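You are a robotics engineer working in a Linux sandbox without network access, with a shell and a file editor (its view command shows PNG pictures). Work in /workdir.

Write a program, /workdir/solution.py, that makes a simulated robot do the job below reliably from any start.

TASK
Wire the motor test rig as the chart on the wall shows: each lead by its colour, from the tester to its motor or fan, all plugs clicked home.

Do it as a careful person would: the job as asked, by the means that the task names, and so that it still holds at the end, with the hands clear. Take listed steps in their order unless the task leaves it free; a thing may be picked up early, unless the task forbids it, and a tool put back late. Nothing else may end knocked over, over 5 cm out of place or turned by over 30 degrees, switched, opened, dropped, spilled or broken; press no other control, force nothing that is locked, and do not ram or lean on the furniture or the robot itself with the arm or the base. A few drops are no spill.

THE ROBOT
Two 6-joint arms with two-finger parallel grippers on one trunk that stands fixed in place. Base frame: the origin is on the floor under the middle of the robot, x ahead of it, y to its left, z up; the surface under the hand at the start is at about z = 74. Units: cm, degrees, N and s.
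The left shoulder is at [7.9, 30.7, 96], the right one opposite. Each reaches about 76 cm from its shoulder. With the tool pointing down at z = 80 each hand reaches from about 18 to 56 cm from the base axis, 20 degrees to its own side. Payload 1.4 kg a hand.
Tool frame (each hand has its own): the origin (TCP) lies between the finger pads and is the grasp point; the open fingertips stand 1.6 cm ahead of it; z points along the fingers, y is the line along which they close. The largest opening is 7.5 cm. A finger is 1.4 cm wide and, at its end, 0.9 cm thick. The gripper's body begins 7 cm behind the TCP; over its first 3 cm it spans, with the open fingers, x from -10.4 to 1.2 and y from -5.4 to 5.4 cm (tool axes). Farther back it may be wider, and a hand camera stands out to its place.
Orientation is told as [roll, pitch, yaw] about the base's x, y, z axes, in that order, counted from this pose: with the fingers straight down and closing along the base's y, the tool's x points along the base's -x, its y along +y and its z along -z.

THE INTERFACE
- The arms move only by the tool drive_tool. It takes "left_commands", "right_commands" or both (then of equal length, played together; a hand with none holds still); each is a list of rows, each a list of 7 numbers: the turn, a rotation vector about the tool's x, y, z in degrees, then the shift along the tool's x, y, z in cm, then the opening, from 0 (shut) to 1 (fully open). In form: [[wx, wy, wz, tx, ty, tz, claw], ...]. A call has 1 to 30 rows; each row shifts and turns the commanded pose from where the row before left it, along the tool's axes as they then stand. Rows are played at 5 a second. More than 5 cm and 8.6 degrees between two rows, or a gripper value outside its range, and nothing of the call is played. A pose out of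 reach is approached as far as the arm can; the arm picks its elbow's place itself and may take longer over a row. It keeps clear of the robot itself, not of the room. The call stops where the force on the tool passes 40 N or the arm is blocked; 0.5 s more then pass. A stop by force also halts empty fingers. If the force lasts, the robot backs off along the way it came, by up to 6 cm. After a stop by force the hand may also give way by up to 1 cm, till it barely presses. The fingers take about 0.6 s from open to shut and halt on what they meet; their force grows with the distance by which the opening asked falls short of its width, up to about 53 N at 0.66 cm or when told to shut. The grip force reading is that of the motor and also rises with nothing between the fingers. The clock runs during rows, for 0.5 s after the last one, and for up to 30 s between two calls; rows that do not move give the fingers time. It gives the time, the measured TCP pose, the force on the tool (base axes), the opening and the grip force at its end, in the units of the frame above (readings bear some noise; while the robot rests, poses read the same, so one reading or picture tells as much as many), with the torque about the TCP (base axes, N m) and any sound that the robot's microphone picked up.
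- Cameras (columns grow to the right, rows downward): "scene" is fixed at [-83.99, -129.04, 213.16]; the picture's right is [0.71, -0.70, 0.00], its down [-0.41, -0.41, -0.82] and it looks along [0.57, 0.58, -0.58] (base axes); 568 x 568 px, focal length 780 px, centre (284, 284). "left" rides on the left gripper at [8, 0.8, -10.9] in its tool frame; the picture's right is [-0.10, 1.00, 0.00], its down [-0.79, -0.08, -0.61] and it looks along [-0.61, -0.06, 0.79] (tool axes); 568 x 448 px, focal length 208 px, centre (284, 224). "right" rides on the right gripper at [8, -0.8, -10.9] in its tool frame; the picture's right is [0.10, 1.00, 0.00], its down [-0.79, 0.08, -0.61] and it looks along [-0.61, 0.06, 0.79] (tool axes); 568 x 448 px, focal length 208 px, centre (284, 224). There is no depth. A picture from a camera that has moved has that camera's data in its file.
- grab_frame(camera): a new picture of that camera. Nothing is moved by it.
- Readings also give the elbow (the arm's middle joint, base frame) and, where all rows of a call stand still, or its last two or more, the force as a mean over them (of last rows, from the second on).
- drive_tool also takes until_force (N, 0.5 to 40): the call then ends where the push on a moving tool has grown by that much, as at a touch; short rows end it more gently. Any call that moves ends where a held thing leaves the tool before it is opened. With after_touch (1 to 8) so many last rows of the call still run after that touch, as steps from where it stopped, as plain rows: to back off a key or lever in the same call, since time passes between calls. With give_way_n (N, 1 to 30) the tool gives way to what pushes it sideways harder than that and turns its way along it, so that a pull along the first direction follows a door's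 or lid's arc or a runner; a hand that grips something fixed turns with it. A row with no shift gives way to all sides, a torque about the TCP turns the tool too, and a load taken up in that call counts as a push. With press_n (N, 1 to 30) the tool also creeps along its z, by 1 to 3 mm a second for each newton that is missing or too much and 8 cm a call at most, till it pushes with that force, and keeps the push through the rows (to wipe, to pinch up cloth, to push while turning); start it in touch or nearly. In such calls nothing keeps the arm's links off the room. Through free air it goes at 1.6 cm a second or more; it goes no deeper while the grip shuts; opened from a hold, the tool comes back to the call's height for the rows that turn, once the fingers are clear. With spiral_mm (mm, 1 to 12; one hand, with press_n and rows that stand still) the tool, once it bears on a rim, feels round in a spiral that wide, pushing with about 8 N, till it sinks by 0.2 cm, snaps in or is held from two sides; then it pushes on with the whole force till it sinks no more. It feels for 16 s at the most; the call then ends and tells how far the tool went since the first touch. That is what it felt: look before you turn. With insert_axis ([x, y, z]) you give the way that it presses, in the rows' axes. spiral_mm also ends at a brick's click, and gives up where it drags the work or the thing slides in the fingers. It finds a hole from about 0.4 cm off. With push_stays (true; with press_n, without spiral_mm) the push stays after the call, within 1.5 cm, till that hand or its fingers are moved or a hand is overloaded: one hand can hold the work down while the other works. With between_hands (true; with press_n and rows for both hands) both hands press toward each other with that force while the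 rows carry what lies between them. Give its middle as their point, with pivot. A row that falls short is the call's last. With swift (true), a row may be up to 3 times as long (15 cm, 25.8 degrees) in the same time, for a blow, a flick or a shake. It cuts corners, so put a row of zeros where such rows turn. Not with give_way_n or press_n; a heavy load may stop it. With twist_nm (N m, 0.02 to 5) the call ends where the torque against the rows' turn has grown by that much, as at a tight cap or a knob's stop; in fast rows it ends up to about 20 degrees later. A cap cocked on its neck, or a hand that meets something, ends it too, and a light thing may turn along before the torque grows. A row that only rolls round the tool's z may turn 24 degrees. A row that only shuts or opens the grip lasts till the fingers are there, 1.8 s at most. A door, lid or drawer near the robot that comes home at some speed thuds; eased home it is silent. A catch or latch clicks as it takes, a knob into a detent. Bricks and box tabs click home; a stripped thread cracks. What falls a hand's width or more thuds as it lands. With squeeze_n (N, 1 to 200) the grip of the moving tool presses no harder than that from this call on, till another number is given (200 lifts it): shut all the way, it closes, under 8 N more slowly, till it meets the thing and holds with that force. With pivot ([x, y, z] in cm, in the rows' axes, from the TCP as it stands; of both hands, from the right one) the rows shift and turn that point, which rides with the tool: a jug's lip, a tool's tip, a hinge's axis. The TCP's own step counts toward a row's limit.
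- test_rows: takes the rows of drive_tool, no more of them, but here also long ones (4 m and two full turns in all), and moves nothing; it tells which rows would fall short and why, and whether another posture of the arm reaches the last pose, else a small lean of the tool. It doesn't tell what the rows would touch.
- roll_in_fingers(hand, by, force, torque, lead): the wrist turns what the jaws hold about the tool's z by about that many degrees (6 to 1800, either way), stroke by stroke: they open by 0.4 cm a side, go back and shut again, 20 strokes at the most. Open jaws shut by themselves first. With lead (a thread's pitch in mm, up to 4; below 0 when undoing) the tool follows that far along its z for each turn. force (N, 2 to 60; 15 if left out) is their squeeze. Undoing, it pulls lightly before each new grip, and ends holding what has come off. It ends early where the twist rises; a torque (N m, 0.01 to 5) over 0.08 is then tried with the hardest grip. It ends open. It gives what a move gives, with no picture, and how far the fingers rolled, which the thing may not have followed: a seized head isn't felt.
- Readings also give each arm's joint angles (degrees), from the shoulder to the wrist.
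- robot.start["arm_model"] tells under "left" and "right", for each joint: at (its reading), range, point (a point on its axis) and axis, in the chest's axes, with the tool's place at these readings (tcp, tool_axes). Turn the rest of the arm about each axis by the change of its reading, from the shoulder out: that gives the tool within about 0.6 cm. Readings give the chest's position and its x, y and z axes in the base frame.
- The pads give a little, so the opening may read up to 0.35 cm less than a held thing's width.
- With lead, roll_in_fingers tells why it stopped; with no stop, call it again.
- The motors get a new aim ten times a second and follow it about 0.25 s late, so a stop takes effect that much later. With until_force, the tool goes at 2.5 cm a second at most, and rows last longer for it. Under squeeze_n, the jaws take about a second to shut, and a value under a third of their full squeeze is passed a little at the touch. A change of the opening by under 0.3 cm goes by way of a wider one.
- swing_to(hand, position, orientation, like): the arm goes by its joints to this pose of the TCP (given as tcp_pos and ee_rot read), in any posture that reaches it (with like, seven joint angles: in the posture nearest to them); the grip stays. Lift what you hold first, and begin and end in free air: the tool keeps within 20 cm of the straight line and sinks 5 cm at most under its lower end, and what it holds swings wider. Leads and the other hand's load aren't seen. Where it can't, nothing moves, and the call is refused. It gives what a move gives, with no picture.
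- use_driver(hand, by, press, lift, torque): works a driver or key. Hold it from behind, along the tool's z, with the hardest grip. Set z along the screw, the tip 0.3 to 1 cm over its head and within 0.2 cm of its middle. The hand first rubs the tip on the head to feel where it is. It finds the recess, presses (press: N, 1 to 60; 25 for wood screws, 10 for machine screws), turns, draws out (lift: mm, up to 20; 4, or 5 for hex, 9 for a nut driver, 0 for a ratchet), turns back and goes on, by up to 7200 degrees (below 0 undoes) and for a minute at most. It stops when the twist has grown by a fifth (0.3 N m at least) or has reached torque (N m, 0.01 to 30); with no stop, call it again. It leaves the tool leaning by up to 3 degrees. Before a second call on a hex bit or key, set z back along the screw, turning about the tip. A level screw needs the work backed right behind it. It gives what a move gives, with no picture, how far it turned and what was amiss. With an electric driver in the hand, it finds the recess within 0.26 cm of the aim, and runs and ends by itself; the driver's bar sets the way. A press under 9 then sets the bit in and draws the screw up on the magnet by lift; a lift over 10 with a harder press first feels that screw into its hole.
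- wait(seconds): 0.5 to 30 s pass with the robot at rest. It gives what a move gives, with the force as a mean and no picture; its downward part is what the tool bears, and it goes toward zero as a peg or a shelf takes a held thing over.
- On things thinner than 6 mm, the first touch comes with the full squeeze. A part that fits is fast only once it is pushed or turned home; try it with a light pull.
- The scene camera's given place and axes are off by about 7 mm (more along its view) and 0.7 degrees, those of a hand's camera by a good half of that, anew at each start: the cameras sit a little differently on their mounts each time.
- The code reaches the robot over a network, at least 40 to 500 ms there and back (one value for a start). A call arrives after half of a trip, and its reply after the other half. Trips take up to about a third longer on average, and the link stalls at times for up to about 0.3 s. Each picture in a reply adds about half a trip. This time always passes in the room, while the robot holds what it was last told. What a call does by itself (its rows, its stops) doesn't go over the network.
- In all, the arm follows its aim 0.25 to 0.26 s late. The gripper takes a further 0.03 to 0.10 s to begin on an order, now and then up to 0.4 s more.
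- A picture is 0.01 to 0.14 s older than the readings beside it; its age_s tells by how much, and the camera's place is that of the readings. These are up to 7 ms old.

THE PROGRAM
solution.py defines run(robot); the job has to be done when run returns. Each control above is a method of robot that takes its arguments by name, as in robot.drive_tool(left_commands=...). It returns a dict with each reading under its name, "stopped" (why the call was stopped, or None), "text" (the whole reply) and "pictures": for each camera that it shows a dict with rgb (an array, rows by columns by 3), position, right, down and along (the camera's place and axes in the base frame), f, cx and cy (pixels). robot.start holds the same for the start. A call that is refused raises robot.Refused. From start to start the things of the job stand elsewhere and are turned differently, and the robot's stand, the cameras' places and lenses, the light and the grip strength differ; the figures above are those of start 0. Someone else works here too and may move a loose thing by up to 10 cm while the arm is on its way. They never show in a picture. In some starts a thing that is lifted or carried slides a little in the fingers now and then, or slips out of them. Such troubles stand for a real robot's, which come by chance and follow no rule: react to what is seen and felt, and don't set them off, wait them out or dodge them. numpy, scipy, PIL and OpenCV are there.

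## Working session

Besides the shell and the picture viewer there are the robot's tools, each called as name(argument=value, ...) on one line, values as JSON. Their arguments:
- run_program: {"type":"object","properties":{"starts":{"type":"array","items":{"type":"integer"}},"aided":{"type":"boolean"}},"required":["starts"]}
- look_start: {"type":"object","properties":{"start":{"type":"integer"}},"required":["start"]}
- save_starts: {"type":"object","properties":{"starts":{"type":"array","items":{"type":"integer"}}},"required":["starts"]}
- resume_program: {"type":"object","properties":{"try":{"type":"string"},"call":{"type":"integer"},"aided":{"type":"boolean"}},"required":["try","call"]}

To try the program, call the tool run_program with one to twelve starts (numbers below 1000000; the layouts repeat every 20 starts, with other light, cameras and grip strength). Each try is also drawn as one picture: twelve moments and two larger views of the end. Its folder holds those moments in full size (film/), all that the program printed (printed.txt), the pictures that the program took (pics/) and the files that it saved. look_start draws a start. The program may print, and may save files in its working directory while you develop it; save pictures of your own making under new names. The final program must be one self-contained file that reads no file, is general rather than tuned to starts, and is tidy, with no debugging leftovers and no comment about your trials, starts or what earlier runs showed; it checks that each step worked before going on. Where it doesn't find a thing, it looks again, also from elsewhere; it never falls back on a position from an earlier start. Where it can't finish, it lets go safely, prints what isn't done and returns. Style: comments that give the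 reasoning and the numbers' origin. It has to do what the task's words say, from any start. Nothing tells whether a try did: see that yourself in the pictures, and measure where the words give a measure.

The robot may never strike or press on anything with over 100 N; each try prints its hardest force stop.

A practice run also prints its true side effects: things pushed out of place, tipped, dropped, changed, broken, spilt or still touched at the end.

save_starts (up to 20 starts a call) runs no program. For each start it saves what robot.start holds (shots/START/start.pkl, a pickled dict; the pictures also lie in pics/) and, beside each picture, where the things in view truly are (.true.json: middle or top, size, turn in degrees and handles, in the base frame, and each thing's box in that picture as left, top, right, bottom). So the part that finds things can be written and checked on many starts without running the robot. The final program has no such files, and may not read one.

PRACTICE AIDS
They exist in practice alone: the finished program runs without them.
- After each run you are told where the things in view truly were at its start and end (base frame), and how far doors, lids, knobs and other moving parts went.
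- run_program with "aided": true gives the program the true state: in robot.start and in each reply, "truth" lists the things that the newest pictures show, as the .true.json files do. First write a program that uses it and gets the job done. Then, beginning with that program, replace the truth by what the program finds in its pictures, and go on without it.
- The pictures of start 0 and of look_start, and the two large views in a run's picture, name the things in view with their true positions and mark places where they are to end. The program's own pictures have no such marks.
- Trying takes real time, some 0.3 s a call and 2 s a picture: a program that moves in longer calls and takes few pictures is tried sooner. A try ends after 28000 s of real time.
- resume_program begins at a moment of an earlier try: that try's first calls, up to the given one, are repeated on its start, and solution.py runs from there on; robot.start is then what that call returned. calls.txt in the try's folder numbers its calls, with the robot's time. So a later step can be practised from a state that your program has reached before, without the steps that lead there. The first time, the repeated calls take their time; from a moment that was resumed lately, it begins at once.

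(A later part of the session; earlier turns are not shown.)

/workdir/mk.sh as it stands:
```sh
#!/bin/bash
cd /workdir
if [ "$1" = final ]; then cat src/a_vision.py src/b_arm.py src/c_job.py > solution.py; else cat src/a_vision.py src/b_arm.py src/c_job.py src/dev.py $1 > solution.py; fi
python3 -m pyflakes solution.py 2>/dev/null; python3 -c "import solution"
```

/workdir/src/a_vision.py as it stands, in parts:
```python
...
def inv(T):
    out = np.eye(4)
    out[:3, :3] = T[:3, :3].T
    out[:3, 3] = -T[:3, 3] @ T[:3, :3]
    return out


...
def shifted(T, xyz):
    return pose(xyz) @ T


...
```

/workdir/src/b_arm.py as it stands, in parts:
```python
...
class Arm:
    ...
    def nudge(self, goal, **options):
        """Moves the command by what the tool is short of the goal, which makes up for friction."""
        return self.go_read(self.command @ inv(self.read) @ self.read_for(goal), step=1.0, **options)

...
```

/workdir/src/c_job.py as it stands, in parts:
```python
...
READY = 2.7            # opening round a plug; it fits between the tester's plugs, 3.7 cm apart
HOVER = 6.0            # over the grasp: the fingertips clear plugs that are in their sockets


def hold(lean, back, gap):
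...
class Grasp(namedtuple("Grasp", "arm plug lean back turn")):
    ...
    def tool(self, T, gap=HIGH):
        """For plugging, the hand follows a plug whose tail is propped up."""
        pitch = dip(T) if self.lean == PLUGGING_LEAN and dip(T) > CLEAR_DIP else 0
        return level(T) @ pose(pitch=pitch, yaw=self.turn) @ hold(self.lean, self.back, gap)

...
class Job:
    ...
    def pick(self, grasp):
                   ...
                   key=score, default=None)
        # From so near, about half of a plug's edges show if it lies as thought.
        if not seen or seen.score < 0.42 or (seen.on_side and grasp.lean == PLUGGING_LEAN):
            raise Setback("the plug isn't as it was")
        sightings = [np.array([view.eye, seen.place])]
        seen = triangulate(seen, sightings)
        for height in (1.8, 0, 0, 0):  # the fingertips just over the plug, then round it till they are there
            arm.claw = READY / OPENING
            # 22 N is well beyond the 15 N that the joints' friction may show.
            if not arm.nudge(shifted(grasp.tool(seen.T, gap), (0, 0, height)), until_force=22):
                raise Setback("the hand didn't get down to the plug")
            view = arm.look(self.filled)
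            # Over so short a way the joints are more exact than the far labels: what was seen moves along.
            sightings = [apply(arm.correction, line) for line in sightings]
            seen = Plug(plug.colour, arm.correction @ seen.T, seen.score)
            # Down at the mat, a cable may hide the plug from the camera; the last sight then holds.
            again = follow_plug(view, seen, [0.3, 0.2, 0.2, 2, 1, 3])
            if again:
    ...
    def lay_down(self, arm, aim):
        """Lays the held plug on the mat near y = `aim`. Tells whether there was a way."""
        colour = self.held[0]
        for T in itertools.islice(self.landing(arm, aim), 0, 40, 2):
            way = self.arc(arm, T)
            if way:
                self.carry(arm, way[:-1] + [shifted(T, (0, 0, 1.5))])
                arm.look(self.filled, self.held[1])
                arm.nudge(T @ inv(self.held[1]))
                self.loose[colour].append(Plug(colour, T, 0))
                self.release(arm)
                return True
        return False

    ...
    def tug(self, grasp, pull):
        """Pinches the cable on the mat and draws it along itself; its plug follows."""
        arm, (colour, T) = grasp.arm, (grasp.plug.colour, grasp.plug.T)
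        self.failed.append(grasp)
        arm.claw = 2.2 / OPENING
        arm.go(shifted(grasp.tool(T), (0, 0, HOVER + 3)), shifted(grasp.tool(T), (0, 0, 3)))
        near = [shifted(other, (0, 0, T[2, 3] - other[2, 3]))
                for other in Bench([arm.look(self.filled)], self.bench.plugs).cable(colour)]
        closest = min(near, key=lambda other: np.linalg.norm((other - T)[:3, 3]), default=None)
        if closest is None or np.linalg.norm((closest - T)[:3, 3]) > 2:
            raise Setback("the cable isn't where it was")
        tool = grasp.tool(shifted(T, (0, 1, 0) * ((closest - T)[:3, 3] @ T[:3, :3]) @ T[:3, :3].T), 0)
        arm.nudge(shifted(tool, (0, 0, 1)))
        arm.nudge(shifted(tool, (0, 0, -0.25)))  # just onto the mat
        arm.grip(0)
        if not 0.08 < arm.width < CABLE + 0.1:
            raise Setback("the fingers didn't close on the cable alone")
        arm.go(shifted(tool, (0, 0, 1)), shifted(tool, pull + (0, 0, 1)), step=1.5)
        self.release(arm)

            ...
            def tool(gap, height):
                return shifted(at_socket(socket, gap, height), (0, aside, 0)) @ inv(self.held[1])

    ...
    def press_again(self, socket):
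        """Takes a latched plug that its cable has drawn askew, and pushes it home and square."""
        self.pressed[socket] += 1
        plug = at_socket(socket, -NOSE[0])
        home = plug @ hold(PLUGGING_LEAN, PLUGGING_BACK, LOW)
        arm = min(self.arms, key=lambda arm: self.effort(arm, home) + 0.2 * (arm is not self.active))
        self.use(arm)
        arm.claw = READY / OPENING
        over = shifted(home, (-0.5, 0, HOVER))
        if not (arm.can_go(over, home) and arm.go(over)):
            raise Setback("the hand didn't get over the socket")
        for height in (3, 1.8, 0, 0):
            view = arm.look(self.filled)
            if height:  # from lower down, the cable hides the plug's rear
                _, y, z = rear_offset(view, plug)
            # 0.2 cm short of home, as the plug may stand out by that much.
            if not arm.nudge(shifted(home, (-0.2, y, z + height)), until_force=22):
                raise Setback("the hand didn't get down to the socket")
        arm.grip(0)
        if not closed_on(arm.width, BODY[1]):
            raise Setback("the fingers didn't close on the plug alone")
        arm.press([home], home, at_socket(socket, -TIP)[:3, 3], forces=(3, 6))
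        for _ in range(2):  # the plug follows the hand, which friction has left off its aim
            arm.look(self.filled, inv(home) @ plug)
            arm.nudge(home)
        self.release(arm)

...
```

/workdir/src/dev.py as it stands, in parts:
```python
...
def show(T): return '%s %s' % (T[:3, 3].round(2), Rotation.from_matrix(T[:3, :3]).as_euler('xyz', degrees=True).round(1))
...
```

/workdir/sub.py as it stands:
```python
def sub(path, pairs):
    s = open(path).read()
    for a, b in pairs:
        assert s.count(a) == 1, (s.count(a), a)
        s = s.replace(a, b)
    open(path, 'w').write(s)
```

View /workdir/view/a.png

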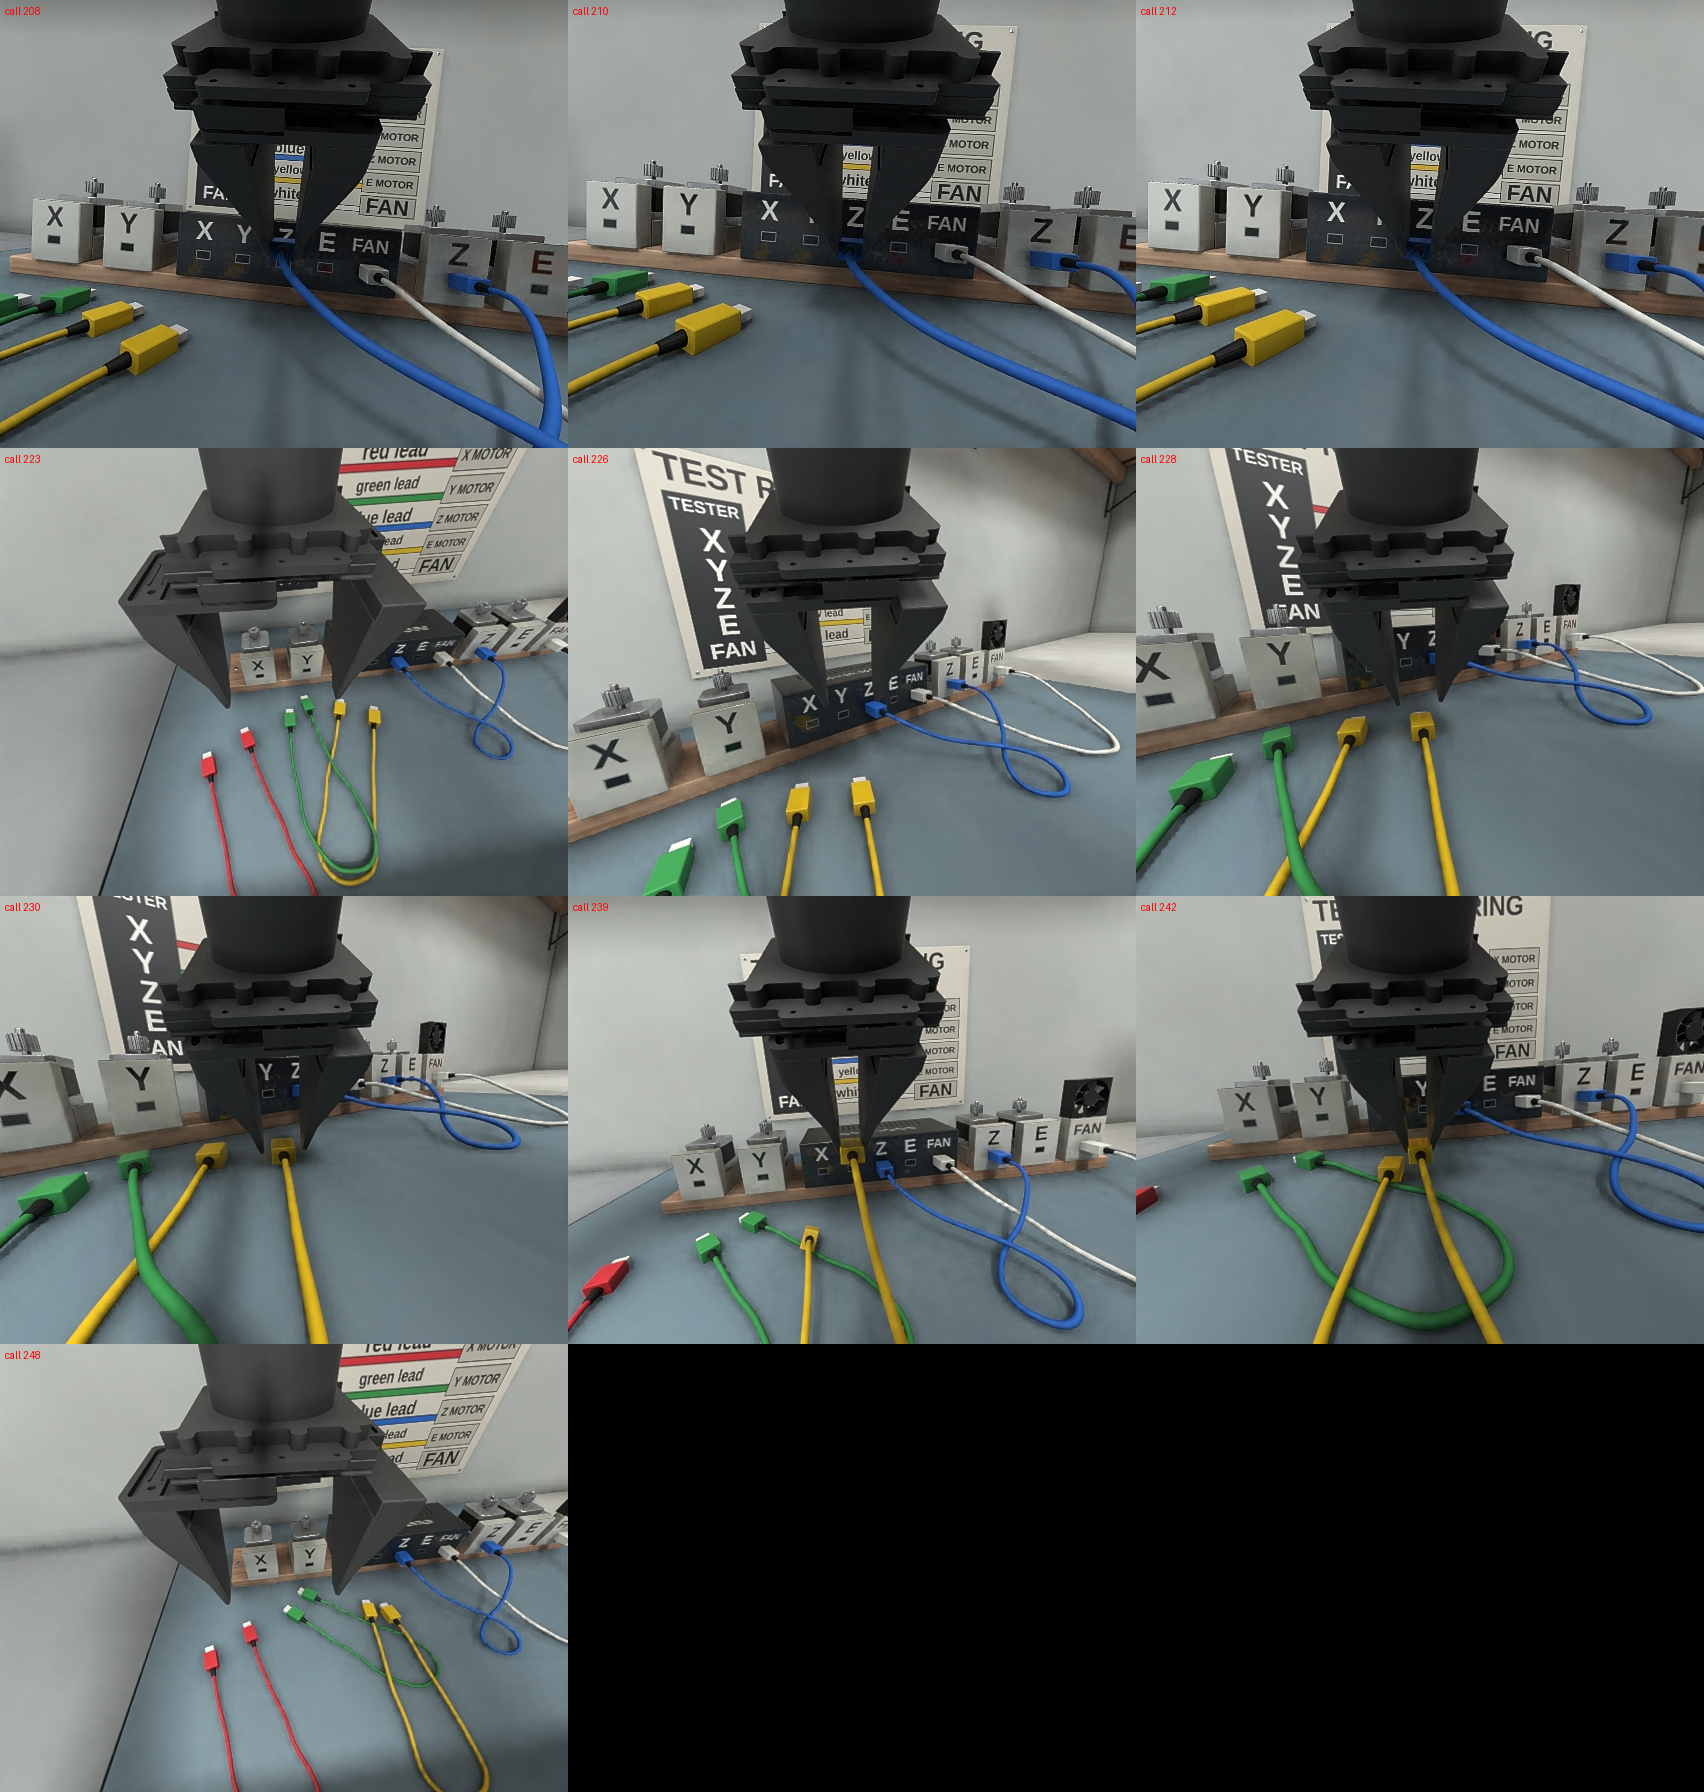

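```bash
cd /workdir && python3 - <<'EOF'
from sub import sub
sub('src/c_job.py', [
("""HOVER = 6.0            # over the grasp: the fingertips clear plugs that are in their sockets
""", """HOVER = 6.0            # over the grasp: the fingertips clear plugs that are in their sockets
TOUCH = 22             # N that end a way down; well beyond the 15 N that the joints' friction may show
"""),
("""            # 22 N is well beyond the 15 N that the joints' friction may show.
            if not arm.nudge(shifted(grasp.tool(seen.T, gap), (0, 0, height)), until_force=22):""",
"""            if not arm.nudge(shifted(grasp.tool(seen.T, gap), (0, 0, height)), until_force=TOUCH):"""),
("""(-0.2, y, z + height)), until_force=22):""", """(-0.2, y, z + height)), until_force=TOUCH):"""),
("""                arm.nudge(T @ inv(self.held[1]))
""", """                arm.nudge(T @ inv(self.held[1]), until_force=TOUCH)
"""),
("""        arm.nudge(shifted(tool, (0, 0, 1)))
        arm.nudge(shifted(tool, (0, 0, -0.25)))  # just onto the mat
""", """        for height in (1, -0.25):  # at last just onto the mat
            arm.nudge(shifted(tool, (0, 0, height)), until_force=TOUCH)
"""),
])
EOF
./mk.sh; grep -n "until_force" src/c_job.py
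```

```text
570:            if not arm.nudge(shifted(grasp.tool(seen.T, gap), (0, 0, height)), until_force=TOUCH):
641:                arm.nudge(T @ inv(self.held[1]), until_force=TOUCH)
664:            arm.go(tool, shifted(tool, (0, 0, MAT_Z + 1.2 - apply(tool, HAND_POINTS)[:, 2].min())), until_force=15)
708:            arm.nudge(shifted(tool, (0, 0, height)), until_force=TOUCH)
823:            if not arm.nudge(shifted(home, (-0.2, y, z + height)), until_force=TOUCH):
```

run_program(starts=[400,402,403,405,406,408,412,413,414,415,419,426])

```text
start 400: the program ran to its end; ended at 1024 s after 603 calls; force stops 0; side effects: none; picture: runs/027_start400/film.png
truly, at the start (base frame, cm): red lead middle [28.6, -24.0, 74.4]; red plug middle [37.9, -19.1, 74.6], turned -83.0 degrees; red plug middle [40.2, -25.2, 74.6], turned -84.0 degrees; green lead middle [26.5, 14.6, 74.3]; green plug middle [37.4, 14.2, 74.6], turned -106.0 degrees; green plug middle [36.0, 9.2, 74.6], turned -106.0 degrees; blue lead middle [28.0, -28.3, 74.4]; blue plug middle [38.4, -31.3, 74.6], turned -120.0 degrees; blue plug middle [36.1, -35.8, 74.6], turned -119.0 degrees; yellow lead middle [36.0, -1.2, 74.3]; yellow plug middle [46.1, 3.3, 74.6], turned -79.0 degrees; yellow plug middle [46.7, -1.8, 74.6], turned -79.0 degrees; white lead middle [34.0, -8.9, 74.4]; white plug middle [44.5, -9.0, 74.6], turned -106.0 degrees; white plug middle [44.2, -13.4, 74.6], turned -106.0 degrees
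truly, at the end (base frame, cm): red lead middle [41.2, 6.0, 76.7]; red plug middle [49.8, -1.4, 78.1], turned -89.0 degrees; red plug middle [49.7, 13.4, 78.1], turned -88.0 degrees; green lead middle [39.6, 0.5, 76.2]; green plug middle [49.8, 6.0, 78.1], turned -90.0 degrees; green plug middle [49.8, -5.1, 78.0], turned -91.0 degrees; blue lead middle [41.4, -16.0, 76.2]; blue plug middle [49.8, -23.4, 78.0], turned -92.0 degrees; blue plug middle [49.8, -8.8, 78.0], turned -89.0 degrees; yellow lead middle [41.6, -21.4, 76.3]; yellow plug middle [49.8, -30.0, 78.0], turned -90.0 degrees; yellow plug middle [49.7, -12.6, 78.0], turned -87.0 degrees; white lead middle [41.0, -25.8, 77.1]; white plug middle [49.8, -36.4, 78.1], turned -93.0 degrees; white plug middle [49.8, -16.2, 78.0], turned 90.0 degrees; folded orange t-shirt middle [19.0, -66.6, 77.1], turned -89.0 degrees
white lead: the plug didn't click home
white lead: the plug isn't as it was
white lead: the plug isn't as it was
white lead: the plug isn't as it was
All ten plugs are clicked home.
rig [50.42 -9.39 78.21 -1.09] real 1392 cpu 54

start 402: the program ran to its end; ended at 811 s after 497 calls; force stops 0; side effects: none; picture: runs/027_start402/film.png
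truly, at the start (base frame, cm): red lead middle [34.0, -12.3, 74.3]; red plug middle [44.4, -9.0, 74.6], turned -86.0 degrees; red plug middle [44.8, -14.2, 74.6], turned -86.0 degrees; green lead middle [33.7, 30.2, 74.3]; green plug middle [44.3, 27.5, 74.6], turned -118.0 degrees; green plug middle [41.8, 22.9, 74.6], turned -118.0 degrees; blue lead middle [27.3, -14.8, 74.4]; blue plug middle [37.4, -10.7, 74.6], turned -82.0 degrees; blue plug middle [38.3, -15.9, 74.6], turned -80.0 degrees; yellow lead middle [35.0, 7.4, 74.3]; yellow plug middle [44.5, 11.7, 74.6], turned -71.0 degrees; yellow plug middle [46.2, 6.8, 74.6], turned -71.0 degrees; white lead middle [30.5, 0.3, 74.3]; white plug middle [40.4, 4.9, 74.6], turned -79.0 degrees; white plug middle [41.4, -0.2, 74.6], turned -79.0 degrees
truly, at the end (base frame, cm): red lead middle [41.1, 15.9, 76.5]; red plug middle [49.8, 8.6, 78.0], turned -90.0 degrees; red plug middle [49.7, 23.4, 78.1], turned -85.0 degrees; green lead middle [39.6, 10.3, 76.1]; green plug middle [49.8, 16.0, 78.0], turned -89.0 degrees; green plug middle [49.8, 4.9, 78.1], turned -90.0 degrees; blue lead middle [41.4, -6.1, 76.3]; blue plug middle [49.8, -13.4, 78.1], turned -92.0 degrees; blue plug middle [49.8, 1.2, 78.0], turned -90.0 degrees; yellow lead middle [41.6, -10.9, 76.4]; yellow plug middle [49.8, -20.0, 77.9], turned -90.0 degrees; yellow plug middle [49.8, -2.5, 78.0], turned -89.0 degrees; white lead middle [42.0, -16.3, 76.8]; white plug middle [49.7, -26.4, 78.0], turned -91.0 degrees; white plug middle [49.8, -6.2, 78.0], turned -88.0 degrees; folded orange t-shirt middle [19.1, -56.6, 77.1], turned -89.0 degrees
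white lead: the plug slipped out
red lead: the fingers rest on something
All ten plugs are clicked home.
rig [49.66  2.91 78.3   2.3 ] real 1164 cpu 41

start 403: the program ran to its end; ended at 1586 s after 1051 calls; force stops 0; side effects: none; picture: runs/027_start403/film.png
truly, at the start (base frame, cm): red lead middle [24.9, -23.8, 74.3]; red plug middle [32.6, -16.0, 74.6], turned -58.0 degrees; red plug middle [35.3, -20.4, 74.6], turned -58.0 degrees; green lead middle [30.6, 7.8, 74.4]; green plug middle [39.5, 14.0, 74.6], turned -70.0 degrees; green plug middle [41.6, 9.1, 74.6], turned -69.0 degrees; blue lead middle [22.5, -34.5, 74.3]; blue plug middle [33.1, -31.7, 74.6], turned -89.0 degrees; blue plug middle [33.2, -36.9, 74.6], turned -89.0 degrees; yellow lead middle [30.7, 3.2, 74.4]; yellow plug middle [41.9, 2.0, 74.6], turned -109.0 degrees; yellow plug middle [39.3, -2.9, 74.6], turned -107.0 degrees; white lead middle [23.9, -7.1, 74.3]; white plug middle [34.7, -5.4, 74.6], turned -95.0 degrees; white plug middle [34.2, -10.6, 74.6], turned -95.0 degrees
truly, at the end (base frame, cm): red lead middle [34.8, 6.1, 76.1]; red plug middle [44.8, 13.5, 78.1], turned -89.0 degrees; red plug middle [44.7, -1.4, 78.1], turned -92.0 degrees; green lead middle [36.3, -9.6, 76.4]; green plug middle [36.8, -0.4, 74.9], turned 97.0 degrees; green plug middle [44.8, -5.2, 78.0], turned -87.0 degrees; blue lead middle [36.4, -16.3, 75.9]; blue plug middle [44.8, -23.4, 78.0], turned -92.0 degrees; blue plug middle [44.8, -8.9, 78.0], turned -86.0 degrees; yellow lead middle [36.6, -21.1, 76.8]; yellow plug middle [44.8, -12.5, 77.9], turned -91.0 degrees; white lead middle [35.6, -26.5, 76.0]; white plug middle [44.8, -16.3, 78.0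], turned -87.0 degrees; white plug middle [44.8, -36.5, 78.1], turned -92.0 degrees; folded orange t-shirt middle [14.0, -66.6, 77.1], turned -89.0 degrees; folded orange t-shirt middle [14.3, -66.2, 75.0], turned -91.0 degrees
yellow lead: the plug slipped out
green lead: the fingers didn't close on the cable alone
Not plugged in: load Y
rig [45.14 -9.42 78.19 -1.05] real 2353 cpu 99

start 405: the program ran to its end; ended at 598 s after 436 calls; force stops 0; side effects: none; picture: runs/027_start405/film.png
truly, at the start (base frame, cm): red lead middle [25.1, -10.8, 74.3]; red plug middle [35.5, -6.8, 74.6], turned -81.0 degrees; red plug middle [35.9, -11.9, 74.6], turned -82.0 degrees; green lead middle [15.1, 14.6, 74.1]; green plug middle [25.9, 16.9, 74.6], turned -92.0 degrees; green plug middle [25.4, 11.5, 74.6], turned -91.0 degrees; blue lead middle [30.4, -19.0, 74.3]; blue plug middle [40.9, -20.0, 74.6], turned -111.0 degrees; blue plug middle [39.9, -25.2, 74.6], turned -113.0 degrees; yellow lead middle [31.7, 15.6, 74.3]; yellow plug middle [42.5, 17.5, 74.6], turned -94.0 degrees; yellow plug middle [42.3, 12.3, 74.6], turned -94.0 degrees; white lead middle [30.3, 7.1, 74.3]; white plug middle [41.3, 8.0, 74.6], turned -101.0 degrees; white plug middle [40.3, 2.9, 74.6], turned -101.0 degrees
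truly, at the end (base frame, cm): red lead middle [36.1, 16.0, 76.5]; red plug middle [44.8, 8.6, 78.1], turned -90.0 degrees; red plug middle [44.7, 23.4, 78.1], turned -88.0 degrees; green lead middle [35.7, 10.3, 76.2]; green plug middle [44.8, 4.9, 78.1], turned -90.0 degrees; green plug middle [44.8, 15.9, 78.0], turned -87.0 degrees; blue lead middle [36.3, -6.2, 76.4]; blue plug middle [44.8, -13.4, 78.1], turned -91.0 degrees; blue plug middle [44.8, 1.2, 78.1], turned -89.0 degrees; yellow lead middle [36.7, -11.2, 76.3]; yellow plug middle [44.8, -20.0, 78.0], turned -90.0 degrees; yellow plug middle [44.8, -2.6, 78.1], turned -87.0 degrees; white lead middle [36.5, -16.4, 77.4]; white plug middle [44.9, -26.5, 78.0], turned -90.0 degrees; white plug middle [44.8, -6.2, 78.1], turned -89.0 degrees; folded orange t-shirt middle [14.1, -56.6, 77.1], turned -89.0 degrees
All ten plugs are clicked home.
rig [45.5   2.13 78.29  1.52] real 974 cpu 33

start 406: the program ran to its end; ended at 1030 s after 705 calls; force stops 0; side effects: none; picture: runs/027_start406/film.png
truly, at the start (base frame, cm): red lead middle [21.4, -7.9, 74.4]; red plug middle [31.7, -3.6, 74.6], turned -82.0 degrees; red plug middle [32.2, -9.7, 74.6], turned -85.0 degrees; green lead middle [28.2, 14.2, 74.4]; green plug middle [38.9, 17.2, 74.6], turned -86.0 degrees; green plug middle [38.6, 13.2, 74.6], turned -80.0 degrees; blue lead middle [26.0, -32.0, 74.3]; blue plug middle [35.8, -27.2, 74.6], turned -78.0 degrees; blue plug middle [36.9, -32.2, 74.6], turned -78.0 degrees; yellow lead middle [29.3, 9.1, 74.3]; yellow plug middle [40.1, 7.0, 74.6], turned -113.0 degrees; yellow plug middle [37.9, 2.5, 74.6], turned -113.0 degrees; white lead middle [28.8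, -3.2, 74.3]; white plug middle [39.7, -3.9, 74.6], turned -107.0 degrees; white plug middle [38.2, -8.9, 74.6], turned -102.0 degrees
truly, at the end (base frame, cm): red lead middle [34.8, 11.1, 76.3]; red plug middle [44.7, 18.5, 78.0], turned -89.0 degrees; red plug middle [44.7, 3.6, 78.1], turned -90.0 degrees; green lead middle [35.8, 5.3, 76.4]; green plug middle [44.8, -0.1, 78.1], turned -91.0 degrees; green plug middle [44.8, 11.0, 78.1], turned -90.0 degrees; blue lead middle [36.3, -11.0, 76.2]; blue plug middle [44.6, -18.4, 78.1], turned -92.0 degrees; blue plug middle [44.8, -3.9, 78.1], turned -88.0 degrees; yellow lead middle [36.6, -16.2, 76.5]; yellow plug middle [44.8, -25.0, 78.0], turned -91.0 degrees; yellow plug middle [44.8, -7.5, 78.0], turned -89.0 degrees; white lead middle [35.5, -21.2, 76.0]; white plug middle [44.7, -11.2, 78.1], turned -89.0 degrees; white plug middle [44.7, -31.4, 78.0], turned -92.0 degrees; folded orange t-shirt middle [14.0, -61.6, 77.1], turned -89.0 degrees
white lead: the plug didn't click home
white lead: the plug didn't click home
All ten plugs are clicked home.
rig [47.41 -2.13 77.93  2.24] real 1549 cpu 51

start 408: the program ran to its end; ended at 1188 s after 818 calls; force stops 0; side effects: none; picture: runs/027_start408/film.png
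truly, at the start (base frame, cm): red lead middle [29.3, -23.8, 74.3]; red plug middle [36.8, -16.2, 74.6], turned -63.0 degrees; red plug middle [39.9, -20.4, 74.6], turned -58.0 degrees; green lead middle [24.4, 0.3, 74.3]; green plug middle [33.5, 6.3, 74.6], turned -70.0 degrees; green plug middle [35.2, 1.4, 74.6], turned -70.0 degrees; blue lead middle [24.9, -27.1, 74.4]; blue plug middle [35.9, -26.0, 74.6], turned -97.0 degrees; blue plug middle [35.0, -30.9, 74.6], turned -94.0 degrees; yellow lead middle [35.5, 3.2, 74.4]; yellow plug middle [44.7, 9.6, 74.6], turned -76.0 degrees; yellow plug middle [46.0, 4.5, 74.6], turned -76.0 degrees; white lead middle [36.2, -4.7, 74.3]; white plug middle [47.1, -4.9, 74.6], turned -105.0 degrees; white plug middle [45.8, -9.9, 74.6], turned -105.0 degrees
truly, at the end (base frame, cm): red lead middle [39.9, 6.2, 75.8]; red plug middle [49.8, 13.5, 77.9], turned -90.0 degrees; red plug middle [49.8, -1.4, 78.0], turned -91.0 degrees; green lead middle [39.7, 0.2, 75.8]; green plug middle [49.7, 6.0, 77.9], turned -90.0 degrees; green plug middle [49.8, -5.1, 78.0], turned -90.0 degrees; blue lead middle [41.2, -16.1, 76.5]; blue plug middle [49.7, -23.4, 78.1], turned -92.0 degrees; blue plug middle [49.7, -8.9, 78.1], turned -89.0 degrees; yellow lead middle [41.7, -21.0, 76.3]; yellow plug middle [49.8, -29.9, 78.0], turned -95.0 degrees; yellow plug middle [49.8, -12.6, 78.1], turned -87.0 degrees; white lead middle [40.4, -26.2, 76.2]; white plug middle [49.7, -16.3, 78.1], turned -87.0 degrees; white plug middle [49.6, -36.4, 78.1], turned -94.0 degrees; folded orange t-shirt middle [19.0, -66.6, 77.1], turned -89.0 degrees
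green lead: the fingers didn't close on the cable alone
All ten plugs are clicked home.
rig [ 49.61 -10.98  78.61  -3.05] real 1691 cpu 72

start 412: the program ran to its end; ended at 554 s after 388 calls; force stops 0; side effects: none; picture: runs/027_start412/film.png
truly, at the start (base frame, cm): red lead middle [29.4, -11.4, 74.3]; red plug middle [40.2, -13.0, 74.6], turned -112.0 degrees; red plug middle [38.3, -17.9, 74.6], turned -112.0 degrees; green lead middle [27.6, 23.7, 74.3]; green plug middle [38.5, 23.3, 74.6], turned -106.0 degrees; green plug middle [37.1, 18.3, 74.6], turned -106.0 degrees; blue lead middle [25.2, -21.8, 74.3]; blue plug middle [35.2, -26.3, 74.6], turned -128.0 degrees; blue plug middle [32.0, -30.4, 74.6], turned -128.0 degrees; yellow lead middle [31.0, 3.8, 74.3]; yellow plug middle [41.3, 7.4, 74.6], turned -82.0 degrees; yellow plug middle [41.9, 2.3, 74.6], turned -83.0 degrees; white lead middle [31.6, -3.5, 74.3]; white plug middle [42.5, -1.4, 74.6], turned -94.0 degrees; white plug middle [42.0, -6.6, 74.6], turned -94.0 degrees
truly, at the end (base frame, cm): red lead middle [36.2, 11.0, 76.5]; red plug middle [44.8, 3.6, 78.1], turned -90.0 degrees; red plug middle [44.7, 18.4, 78.1], turned -88.0 degrees; green lead middle [34.6, 5.3, 76.0]; green plug middle [44.8, 11.0, 77.9], turned -90.0 degrees; green plug middle [44.8, -0.1, 78.1], turned -90.0 degrees; blue lead middle [36.3, -11.0, 76.2]; blue plug middle [44.7, -18.4, 78.0], turned -93.0 degrees; blue plug middle [44.8, -3.8, 78.0], turned -90.0 degrees; yellow lead middle [36.6, -16.2, 76.5]; yellow plug middle [44.8, -24.9, 78.0], turned -92.0 degrees; yellow plug middle [44.8, -7.5, 78.0], turned -88.0 degrees; white lead middle [36.5,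 -21.2, 77.0]; white plug middle [44.8, -31.3, 78.1], turned -96.0 degrees; white plug middle [44.8, -11.2, 78.0], turned -88.0 degrees; folded orange t-shirt middle [14.0, -61.6, 77.1], turned -89.0 degrees
All ten plugs are clicked home.
rig [44.97 -3.56 78.37 -0.  ] real 845 cpu 29

start 413: the program ran to its end; ended at 1167 s after 861 calls; force stops 0; side effects: none; picture: runs/027_start413/film.png
truly, at the start (base frame, cm): red lead middle [24.0, -22.9, 74.3]; red plug middle [33.1, -16.8, 74.6], turned -70.0 degrees; red plug middle [34.9, -21.7, 74.6], turned -70.0 degrees; green lead middle [18.7, 17.8, 74.3]; green plug middle [29.5, 16.3, 74.6], turned -112.0 degrees; green plug middle [27.6, 11.5, 74.6], turned -112.0 degrees; blue lead middle [15.7, -25.4, 74.4]; blue plug middle [26.0, -29.0, 74.6], turned -123.0 degrees; blue plug middle [23.1, -33.4, 74.6], turned -123.0 degrees; yellow lead middle [25.9, 6.9, 74.3]; yellow plug middle [36.0, 11.8, 74.6], turned -86.0 degrees; yellow plug middle [36.4, 6.7, 74.6], turned -86.0 degrees; white lead middle [25.1, -6.8, 74.3]; white plug middle [35.1, -2.2, 74.6], turned -79.0 degrees; white plug middle [36.1, -7.3, 74.6], turned -79.0 degrees
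truly, at the end (base frame, cm): red lead middle [29.8, 6.2, 76.1]; red plug middle [39.8, 13.5, 78.0], turned -89.0 degrees; red plug middle [39.8, -1.3, 78.0], turned -93.0 degrees; green lead middle [30.6, 0.4, 76.5]; green plug middle [39.8, -5.1, 78.1], turned -90.0 degrees; green plug middle [39.7, 6.0, 78.0], turned -88.0 degrees; blue lead middle [30.1, -16.6, 75.9]; blue plug middle [39.8, -8.8, 78.0], turned -90.0 degrees; blue plug middle [39.8, -23.4, 78.0], turned -92.0 degrees; yellow lead middle [31.2, -21.5, 77.6]; yellow plug middle [39.9, -30.0, 78.0], turned -90.0 degrees; yellow plug middle [39.8, -12.6, 78.0], turned -86.0 degrees; white lead middle [30.5, -26.2, 76.0]; white plug middle [39.8, -16.2, 78.0], turned -89.0 degrees; white plug middle [39.7, -36.4, 77.9], turned -91.0 degrees; folded orange t-shirt middle [9.1, -66.6, 77.1], turned -89.0 degrees
white lead: the cable isn't where it was
yellow lead: the fingers rest on something
yellow lead: the fingers rest on something
All ten plugs are clicked home.
rig [39.89 -8.51 78.3   0.29] real 1725 cpu 77

start 414: the program ran to its end; ended at 528 s after 384 calls; force stops 0; side effects: none; picture: runs/027_start414/film.png
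truly, at the start (base frame, cm): red lead middle [35.9, -11.3, 74.3]; red plug middle [46.8, -10.4, 74.6], turned -99.0 degrees; red plug middle [46.0, -15.5, 74.6], turned -99.0 degrees; green lead middle [33.2, 25.7, 74.3]; green plug middle [43.3, 30.0, 74.6], turned -81.0 degrees; green plug middle [44.1, 24.9, 74.6], turned -81.0 degrees; blue lead middle [31.3, -25.3, 74.3]; blue plug middle [42.2, -24.0, 74.6], turned -97.0 degrees; blue plug middle [41.6, -29.1, 74.6], turned -97.0 degrees; yellow lead middle [30.4, 7.5, 74.3]; yellow plug middle [40.5, 11.8, 74.6], turned -81.0 degrees; yellow plug middle [41.4, 6.6, 74.6], turned -81.0 degrees; white lead middle [33.5, -0.3, 74.3]; white plug middle [44.2, 1.8, 74.6], turned -93.0 degrees; white plug middle [44.0, -3.4, 74.6], turned -93.0 degrees
truly, at the end (base frame, cm): red lead middle [41.1, 16.0, 76.5]; red plug middle [49.8, 8.6, 78.0], turned -90.0 degrees; red plug middle [49.7, 23.4, 78.0], turned -88.0 degrees; green lead middle [39.6, 10.3, 76.2]; green plug middle [49.8, 16.0, 78.0], turned -89.0 degrees; green plug middle [49.8, 4.9, 78.0], turned -90.0 degrees; blue lead middle [41.2, -6.1, 76.3]; blue plug middle [49.7, -13.4, 78.0], turned -92.0 degrees; blue plug middle [49.8, 1.1, 78.0], turned -88.0 degrees; yellow lead middle [41.4, -11.1, 76.7]; yellow plug middle [49.9, -20.0, 78.0], turned -90.0 degrees; yellow plug middle [49.8, -2.5, 78.0], turned -89.0 degrees; white lead middle [41.8, -16.3, 76.9]; white plug middle [49.8, -26.5, 78.0], turned -90.0 degrees; white plug middle [49.8, -6.2, 78.0], turned -90.0 degrees; folded orange t-shirt middle [19.1, -56.6, 77.1], turned -89.0 degrees
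All ten plugs are clicked home.
rig [51.07  1.03 78.28  0.1 ] real 815 cpu 29

start 415: the program ran to its end; ended at 752 s after 483 calls; force stops 0; side effects: none; picture: runs/027_start415/film.png
truly, at the start (base frame, cm): red lead middle [31.2, -10.0, 74.3]; red plug middle [41.3, -14.1, 74.6], turned -126.0 degrees; red plug middle [38.3, -18.3, 74.6], turned -126.0 degrees; green lead middle [28.1, 20.6, 74.3]; green plug middle [38.5, 24.1, 74.6], turned -85.0 degrees; green plug middle [38.9, 18.9, 74.6], turned -85.0 degrees; blue lead middle [22.6, -23.7, 74.3]; blue plug middle [33.5, -25.1, 74.6], turned -111.0 degrees; blue plug middle [31.6, -30.0, 74.6], turned -111.0 degrees; yellow lead middle [22.1, 4.3, 74.4]; yellow plug middle [32.9, 8.2, 74.6], turned -79.0 degrees; yellow plug middle [32.4, 2.5, 74.8], turned -83.0 degrees; white lead middle [27.8, 0.2, 74.3]; white plug middle [38.5, -1.1, 74.6], turned -112.0 degrees; white plug middle [36.9, -6.2, 74.6], turned -111.0 degrees
truly, at the end (base frame, cm): red lead middle [36.2, 11.1, 76.4]; red plug middle [44.8, 3.6, 77.9], turned -90.0 degrees; red plug middle [44.8, 18.5, 78.1], turned -89.0 degrees; green lead middle [34.6, 5.4, 76.1]; green plug middle [44.8, 11.0, 78.1], turned -90.0 degrees; green plug middle [44.8, -0.1, 78.0], turned -90.0 degrees; blue lead middle [34.9, -11.3, 76.0]; blue plug middle [44.8, -3.8, 78.0], turned -90.0 degrees; blue plug middle [44.8, -18.5, 78.0], turned -89.0 degrees; yellow lead middle [36.6, -16.1, 76.5]; yellow plug middle [44.8, -24.9, 78.0], turned -92.0 degrees; yellow plug middle [44.8, -7.5, 78.0], turned -89.0 degrees; white lead middle [36.4, -21.3, 77.2]; white plug middle [44.8, -11.2, 78.0], turned -89.0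 degrees; folded orange t-shirt middle [14.1, -61.6, 77.1], turned -89.0 degrees; folded orange t-shirt middle [14.4, -61.2, 75.0], turned -91.0 degrees
All ten plugs are clicked home.
rig [46.01 -3.6  78.12  0.24] real 1122 cpu 39

start 419: the program ran to its end; ended at 1041 s after 752 calls; force stops 0; side effects: none; picture: runs/027_start419/film.png
truly, at the start (base frame, cm): red lead middle [26.9, -10.1, 74.4]; red plug middle [37.1, -6.3, 74.6], turned -84.0 degrees; red plug middle [37.7, -11.4, 74.6], turned -84.0 degrees; green lead middle [21.0, 23.4, 74.3]; green plug middle [31.9, 24.4, 74.6], turned -99.0 degrees; green plug middle [31.1, 19.3, 74.6], turned -99.0 degrees; blue lead middle [16.2, -12.5, 74.2]; blue plug middle [27.1, -11.8, 74.6], turned -100.0 degrees; blue plug middle [26.3, -16.9, 74.6], turned -100.0 degrees; yellow lead middle [25.4, 14.9, 74.3]; yellow plug middle [35.9, 11.7, 74.6], turned -121.0 degrees; yellow plug middle [33.2, 7.2, 74.6], turned -121.0 degrees; white lead middle [32.2, 2.9, 74.3]; white plug middle [42.1, 8.2, 74.6], turned -85.0 degrees; white plug middle [42.6, 3.0, 74.6], turned -85.0 degrees
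truly, at the end (base frame, cm): red lead middle [40.2, 2.3, 74.8]; red plug middle [42.7, 8.2, 74.9], turned -67.0 degrees; red plug middle [44.1, 13.2, 74.6], turned -36.0 degrees; green lead middle [36.2, 9.3, 78.5]; green plug middle [44.7, 16.1, 78.1], turned -94.0 degrees; green plug middle [44.8, 4.9, 78.0], turned -89.0 degrees; blue lead middle [35.2, -7.1, 75.7]; blue plug middle [44.8, 1.1, 78.0], turned -87.0 degrees; blue plug middle [44.8, -13.4, 78.0], turned -91.0 degrees; yellow lead middle [36.7, -11.3, 76.5]; yellow plug middle [44.8, -20.0, 78.0], turned -90.0 degrees; yellow plug middle [44.8, -2.5, 78.0], turned -89.0 degrees; white lead middle [35.7, -17.1, 76.2]; white plug middle [44.8, -6.2, 78.1], turned -89.0 degrees; white plug middle [44.8, -26.5, 78.1], turned -90.0 degrees; folded orange t-shirt middle [14.1, -56.6, 77.1], turned -89.0 degrees
white lead: the plug didn't click home
red lead: no plug is within reach
red lead: no plug is within reach
red lead: no plug is within reach
red lead: no plug is within reach
red lead: no plug is within reach
red lead: no plug is within reach
red lead: no plug is within reach
red lead: no plug is within reach
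red lead: no plug is within reach
red lead: no plug is within reach
red lead: no plug is within reach
red lead: the fingers didn't close on the plug alone
Not plugged in: tester X, load X
rig [45.36  1.88 78.25  1.17] real 1585 cpu 66

start 426: the program ran to its end; ended at 2363 s after 1791 calls; force stops 0; side effects: none; picture: runs/027_start426/film.png
truly, at the start (base frame, cm): red lead middle [21.4, -7.9, 74.4]; red plug middle [31.7, -3.6, 74.6], turned -82.0 degrees; red plug middle [32.2, -9.7, 74.6], turned -85.0 degrees; green lead middle [28.2, 14.2, 74.4]; green plug middle [38.9, 17.2, 74.6], turned -86.0 degrees; green plug middle [38.6, 13.2, 74.6], turned -80.0 degrees; blue lead middle [26.0, -32.0, 74.3]; blue plug middle [35.8, -27.2, 74.6], turned -78.0 degrees; blue plug middle [36.9, -32.2, 74.6], turned -78.0 degrees; yellow lead middle [29.3, 9.1, 74.3]; yellow plug middle [40.1, 7.0, 74.6], turned -113.0 degrees; yellow plug middle [37.9, 2.5, 74.6], turned -113.0 degrees; white lead middle [28.8, -3.2, 74.3]; white plug middle [39.7, -3.9, 74.6], turned -107.0 degrees; white plug middle [38.2, -8.9, 74.6], turned -102.0 degrees
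truly, at the end (base frame, cm): red lead middle [34.8, 11.1, 76.3]; red plug middle [44.7, 18.5, 78.0], turned -90.0 degrees; red plug middle [44.8, 3.6, 78.0], turned -91.0 degrees; green lead middle [34.6, 5.9, 76.1]; green plug middle [44.8, 11.0, 78.0], turned -89.0 degrees; green plug middle [44.8, 0.0, 78.0], turned -92.0 degrees; blue lead middle [35.5, -11.8, 76.4]; blue plug middle [44.8, -18.5, 78.1], turned 88.0 degrees; blue plug middle [44.7, -3.9, 77.9], turned 92.0 degrees; yellow lead middle [37.2, -16.8, 76.3]; yellow plug middle [44.7, -24.9, 78.0], turned -94.0 degrees; yellow plug middle [44.8, -7.5, 78.1], turned -89.0 degrees; white lead middle [29.2, -30.3, 75.4]; white plug middle [27.4, -18.8, 74.9], turned -53.0 degrees; white plug middle [44.8, -31.5, 78.1], turned -89.0 degrees; folded orange t-shirt middle [14.0, -61.6, 77.1], turned -89.0 degrees
white lead: the plug sits askew in the fingers
white lead: the fingers didn't close on the plug alone
white lead: the plug sits askew in the fingers
white lead: the fingers didn't close on the plug alone
white lead: the fingers didn't close on the cable alone
white lead: the fingers didn't close on the plug alone
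Not plugged in: tester FAN
rig [47.52 -2.2  77.81  2.39] real 3899 cpu 193
```

```bash
cd /workdir && cat lf.sh f.sh mp.py; ./lf.sh 027_start403 150 | head -150
```

```text
#!/bin/bash
grep -E "^#|lead:|plan|press ->|heard: (pop|thud)|blocked|force on|hardest" $(ls runs/$1/dev.txt runs/$1/printed.txt 2>/dev/null | head -1) | sed -E 's/, \{.*//; s/, set\(\)//; s/ +/ /g; s/\[ /[/g; s/ lean/ l/; s/ back [-0-9.]+//; s/ turn 0//; s/([0-9])\.[0-9]*/\1/g; s/survey -> //; s/ s0//; s/ t[0-9]+ / /; s/ tip.*//; s/ \(the readings.*//' | cut -c1-${2:-110} | awk '{ if ($0 ~ /press -> True/) {printf " OK"} else if ($0 ~ /press -> False/) {printf " no"} else if ($0 ~ /plan ->/) {sub(/.*plan -> /,""); printf "\nPLAN %s", $0} else if ($0 ~ /lead:/) {sub(/.*lead:/,""); printf " !!%s", $0} else if ($0 ~ /^ #/) {printf " {%s}", $0} else {printf "\n  %s", $0} }'; echo
f () 
{ 
    awk -v a=$2 -v b=$3 '{ if (match($0,/#[0-9]+/)) n=substr($0,RSTART+1,RLENGTH-1)+0; if (n>=a && n<=b) print }' $(ls runs/$1/dev.txt runs/$1/printed.txt 2>/dev/null | head -1) | sed -E 's/ +/ /g; s/\[ /[/g; s/ \]/]/g; s/share [0-9.]+ //' | cut -c1-190
}
import glob,sys
from PIL import Image,ImageDraw
run=sys.argv[1]; lo,hi=int(sys.argv[2]),int(sys.argv[3])
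fs=sorted((int(f.split('_')[-1][:-4]),f) for f in glob.glob(f'runs/{run}/map_*.png')); fs=[(n,f) for n,f in fs if lo<=n<=hi][:21]
w,h=600,214
im=Image.new('RGB',(w*3,h*((len(fs)+2)//3)))
for k,(n,f) in enumerate(fs):
    a=Image.open(f).resize((w,h),Image.LANCZOS); d=ImageDraw.Draw(a); d.text((4,4),str(n),fill=(255,255,0))
    for y in (22.2,14.8,7.4,3.7,0,-3.7,-7.4,-14.8,-21.3,-27.9): d.line([((48-y)/94*w,0),((48-y)/94*w,6)],fill=(255,0,255),width=3)
    im.paste(a,((k%3)*w,(k//3)*h))
im.save('view/a.png')

PLAN ('red', -9) caught gy yg awkward 0s
  #13 hoist <right red [-13 -7 -3] [-1 -0 31] l 40> -9
PLAN ('blue', -36) caught gy_ yg awkward 0s
  #41 hoist <right blue [-12 -23 -3] [-0 -0 0] l 20> -36
PLAN ('red', 31) caught gy_ yg awkward 0s
  #75 hoist <left red [-7 -9 -3] [0 -0 -12] l 40> 31
PLAN ('white', None) caught gy yg awkward 0s
  #105 shift <right white [-11 -1 -3] [-1 -1 -4] l 20> -7
PLAN ('white', None) caught gy yg awkward 0s
  #130 plug_in <right white [-10 3 -3] [-1 -1 32] l 50> ('tester', 'FAN') OK
PLAN ('white', None) caught gy yg awkward 0s
  #162 tug <right white [-8 -10 -3] [0 0 4] l 10> [-6 -0 -0 ]
PLAN ('white', None) caught gy_ yg awkward 0s
  #181 plug_in <right white [-6 -15 -3] [-0 -0 -38] l 50> ('load', 'FAN') OK
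PLAN ('blue', None) caught gy_ yg awkward 0s
  #215 plug_in <right blue [-8 -32 -3] [-0 -0 -13] l 50> ('load', 'Z') OK
PLAN ('blue', None) caught gy_ yg awkward 0s
  #245 plug_in <right blue [-10 -37 -3] [0 -0 -63] l 50> ('tester', 'Z') OK
PLAN ('yellow', 8) caught gy_ yg awkward 0s
  #275 hoist <left yellow [-6 5 -3] [2 -1 -15] l 40> 8 { #284 heard: thud | stopped in row 7 (left hand): the held thing left the tool; the commanded pose is now the measured one} !! the plug slipped out
PLAN ('yellow', None) caught gy_ awkward 0s
  #292 plug_in <right yellow [-6 3 -3] [-1 -0 -24] l 50> ('tester', 'E') OK
PLAN ('yellow', None) caught awkward 0s
  #322 plug_in <right yellow [-1 11 -3] [-1 -0 12] l 50> ('load', 'E') OK
PLAN ('green', None) caught awkward 0s
  #349 plug_in <right green [-6 11 -3] [-3 4 92 ] l 50> ('tester', 'Y') OK
PLAN ('green', None) caught awkward g 0s
  #375 shift <right green [-12 12 -3] [87 1 92] l 20> 14
PLAN ('green', None) caught awkward g 0s
  #395 shift <right green [-7 14 -3] [87 2 78] l 20> 14
PLAN ('green', None) caught awkward g 0s
  #413 shift <left green [-9 15 -2] [97 -0 38 ] l 20> 14
PLAN ('green', None) caught awkward g 0s
  #430 shift <left green [-6 13 -3] [88 3 36] l 20> 14
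PLAN ('green', None) caught awkward g 0s
  #447 shift <left green [-10 16 -3] [87 1 37] l 20> 14
PLAN ('green', None) caught awkward g 0s
  #464 shift <left green [-8 13 -3] [87 6 26] l 20> 14
PLAN ('green', None) caught awkward g 0s
  #481 tug <left green [-10 9 -3] [0 0 -85] l 30> [0 -6 -0 ]
PLAN ('green', None) caught awkward g 0s
  #494 shift <left green [-7 8 -3] [88 3 10] l 20> 14
PLAN ('green', None) caught awkward g 0s
  #511 tug <left green [-10 7 -3] [0 0 -80] l 30> [1 -6 -0 ] !! the fingers didn't close on the cable alone
PLAN ('green', None) caught awkward g 0s
  #522 tug <right green [-12 6 -3] [0 0 78] l 30> [-1 -6 -0 ]
PLAN ('green', None) caught awkward g 0s
  #536 shift <left green [-11 7 -3] [89 6 27] l 40> 14
PLAN ('green', None) caught awkward g 0s
  #556 tug <right green [-12 4 -3] [0 0 72] l 30> [-2 -6 -0 ]
PLAN ('green', None) caught awkward g 0s
  #570 shift <left green [-10 8 -3] [89 3 22] l 20> 14
PLAN ('green', None) caught awkward g 0s
  #587 shift <left green [-7 13 -3] [86 3 23] l 20> 14
PLAN ('green', None) caught awkward g 0s
  #605 tug <right green [-12 2 -3] [0 0 79] l 30> [-1 -6 -0 ]
PLAN ('green', None) caught awkward g 0s
  #619 shift <left green [-9 8 -3 ] [88 0 16] l 0> 14
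PLAN ('green', None) caught awkward g 0s
  #638 tug <left green [-11 7 -3] [0 0 -88] l 10> [0 -7 -0 ]
PLAN ('green', None) caught awkward g 0s
  #652 tug <right green [-14 2 -3] [0 0 80] l 30> [-1 -6 -0 ]
PLAN ('green', None) caught awkward g 0s
  #666 shift <left green [-14 5 -2 ] [89 5 37 ] l 20> 13
PLAN ('green', None) caught awkward g 0s
  #685 tug <left green [-12 9 -3] [0 0 -83] l 10> [0 -6 -0 ]
PLAN ('green', None) caught awkward g 0s
  #699 tug <right green [-14 -0 -3] [0 0 63] l 30> [-3 -6 -0 ]
PLAN ('green', None) caught awkward g 0s
  #713 shift <left green [-14 3 -3] [88 2 13] l 20> 11
PLAN ('green', None) caught awkward g 0s
  #731 tug <right green [-14 4 -3] [0 0 60] l 30> [-3 -6 -0 ]
PLAN ('green', None) caught awkward 0s
  #746 tug <right green [-16 0 -3] [0 0 63] l 10> [-3 -6 -0 ]
PLAN ('green', None) caught awkward g 0s
  #760 shift <left green [-14 4 -3] [82 3 25] l 20> 12
PLAN ('green', None) caught awkward g 0s
  #777 shift <left green [-9 11 -3] [89 5 12] l 20> 14
PLAN ('green', None) caught awkward g 0s
  #795 tug <right green [-12 6 -3] [0 0 64] l 10> [-2 -6 -0 ]
PLAN ('green', None) caught awkward g 0s
  #809 shift <left green [-10 6 -3] [86 6 4 ] l 20> 14
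PLAN ('green', None) caught awkward g 0s
  #826 shift <left green [-9 14 -3] [82 -0 3] l 20> 14
PLAN ('green', None) caught awkward g 0s
  #844 tug <right green [-14 4 -3] [0 0 64] l 10> [-3 -6 -0 ]
PLAN ('green', None) caught awkward g 0s
  #858 shift <left green [-12 8 -3] [82 2 -3] l 20> 14
PLAN ('green', None) caught awkward g 0s
  #876 tug <right green [-12 -0 -3] [0 0 -72] l -10> [2 -6 -0 ]
PLAN ('green', None) caught awkward g 0s
  #890 shift <left green [-7 8 -3 ] [88 -0 -2] l 20> 14
PLAN ('green', None) caught awkward g 0s
  #907 tug <left green [-12 -0 -3] [0 0 -68] l 10> [2 -6 -0 ]
PLAN ('red', None) caught awkward 0s
  #922 plug_in <left red [-8 27 -3] [-2 0 18] l 50> ('tester', 'X') OK
PLAN ('red', None) caught awkward 0s
  #955 plug_in <left red [-10 32 -3] [-1 0 64] l 50> ('load', 'X') OK
PLAN None caught awkward 0s
  #987 inspect
  #995 press_again ('tester', 'FAN') no
  #1016 press_again ('tester', 'Y') no
PLAN None caught awkward 0s
  #1041 inspect
```

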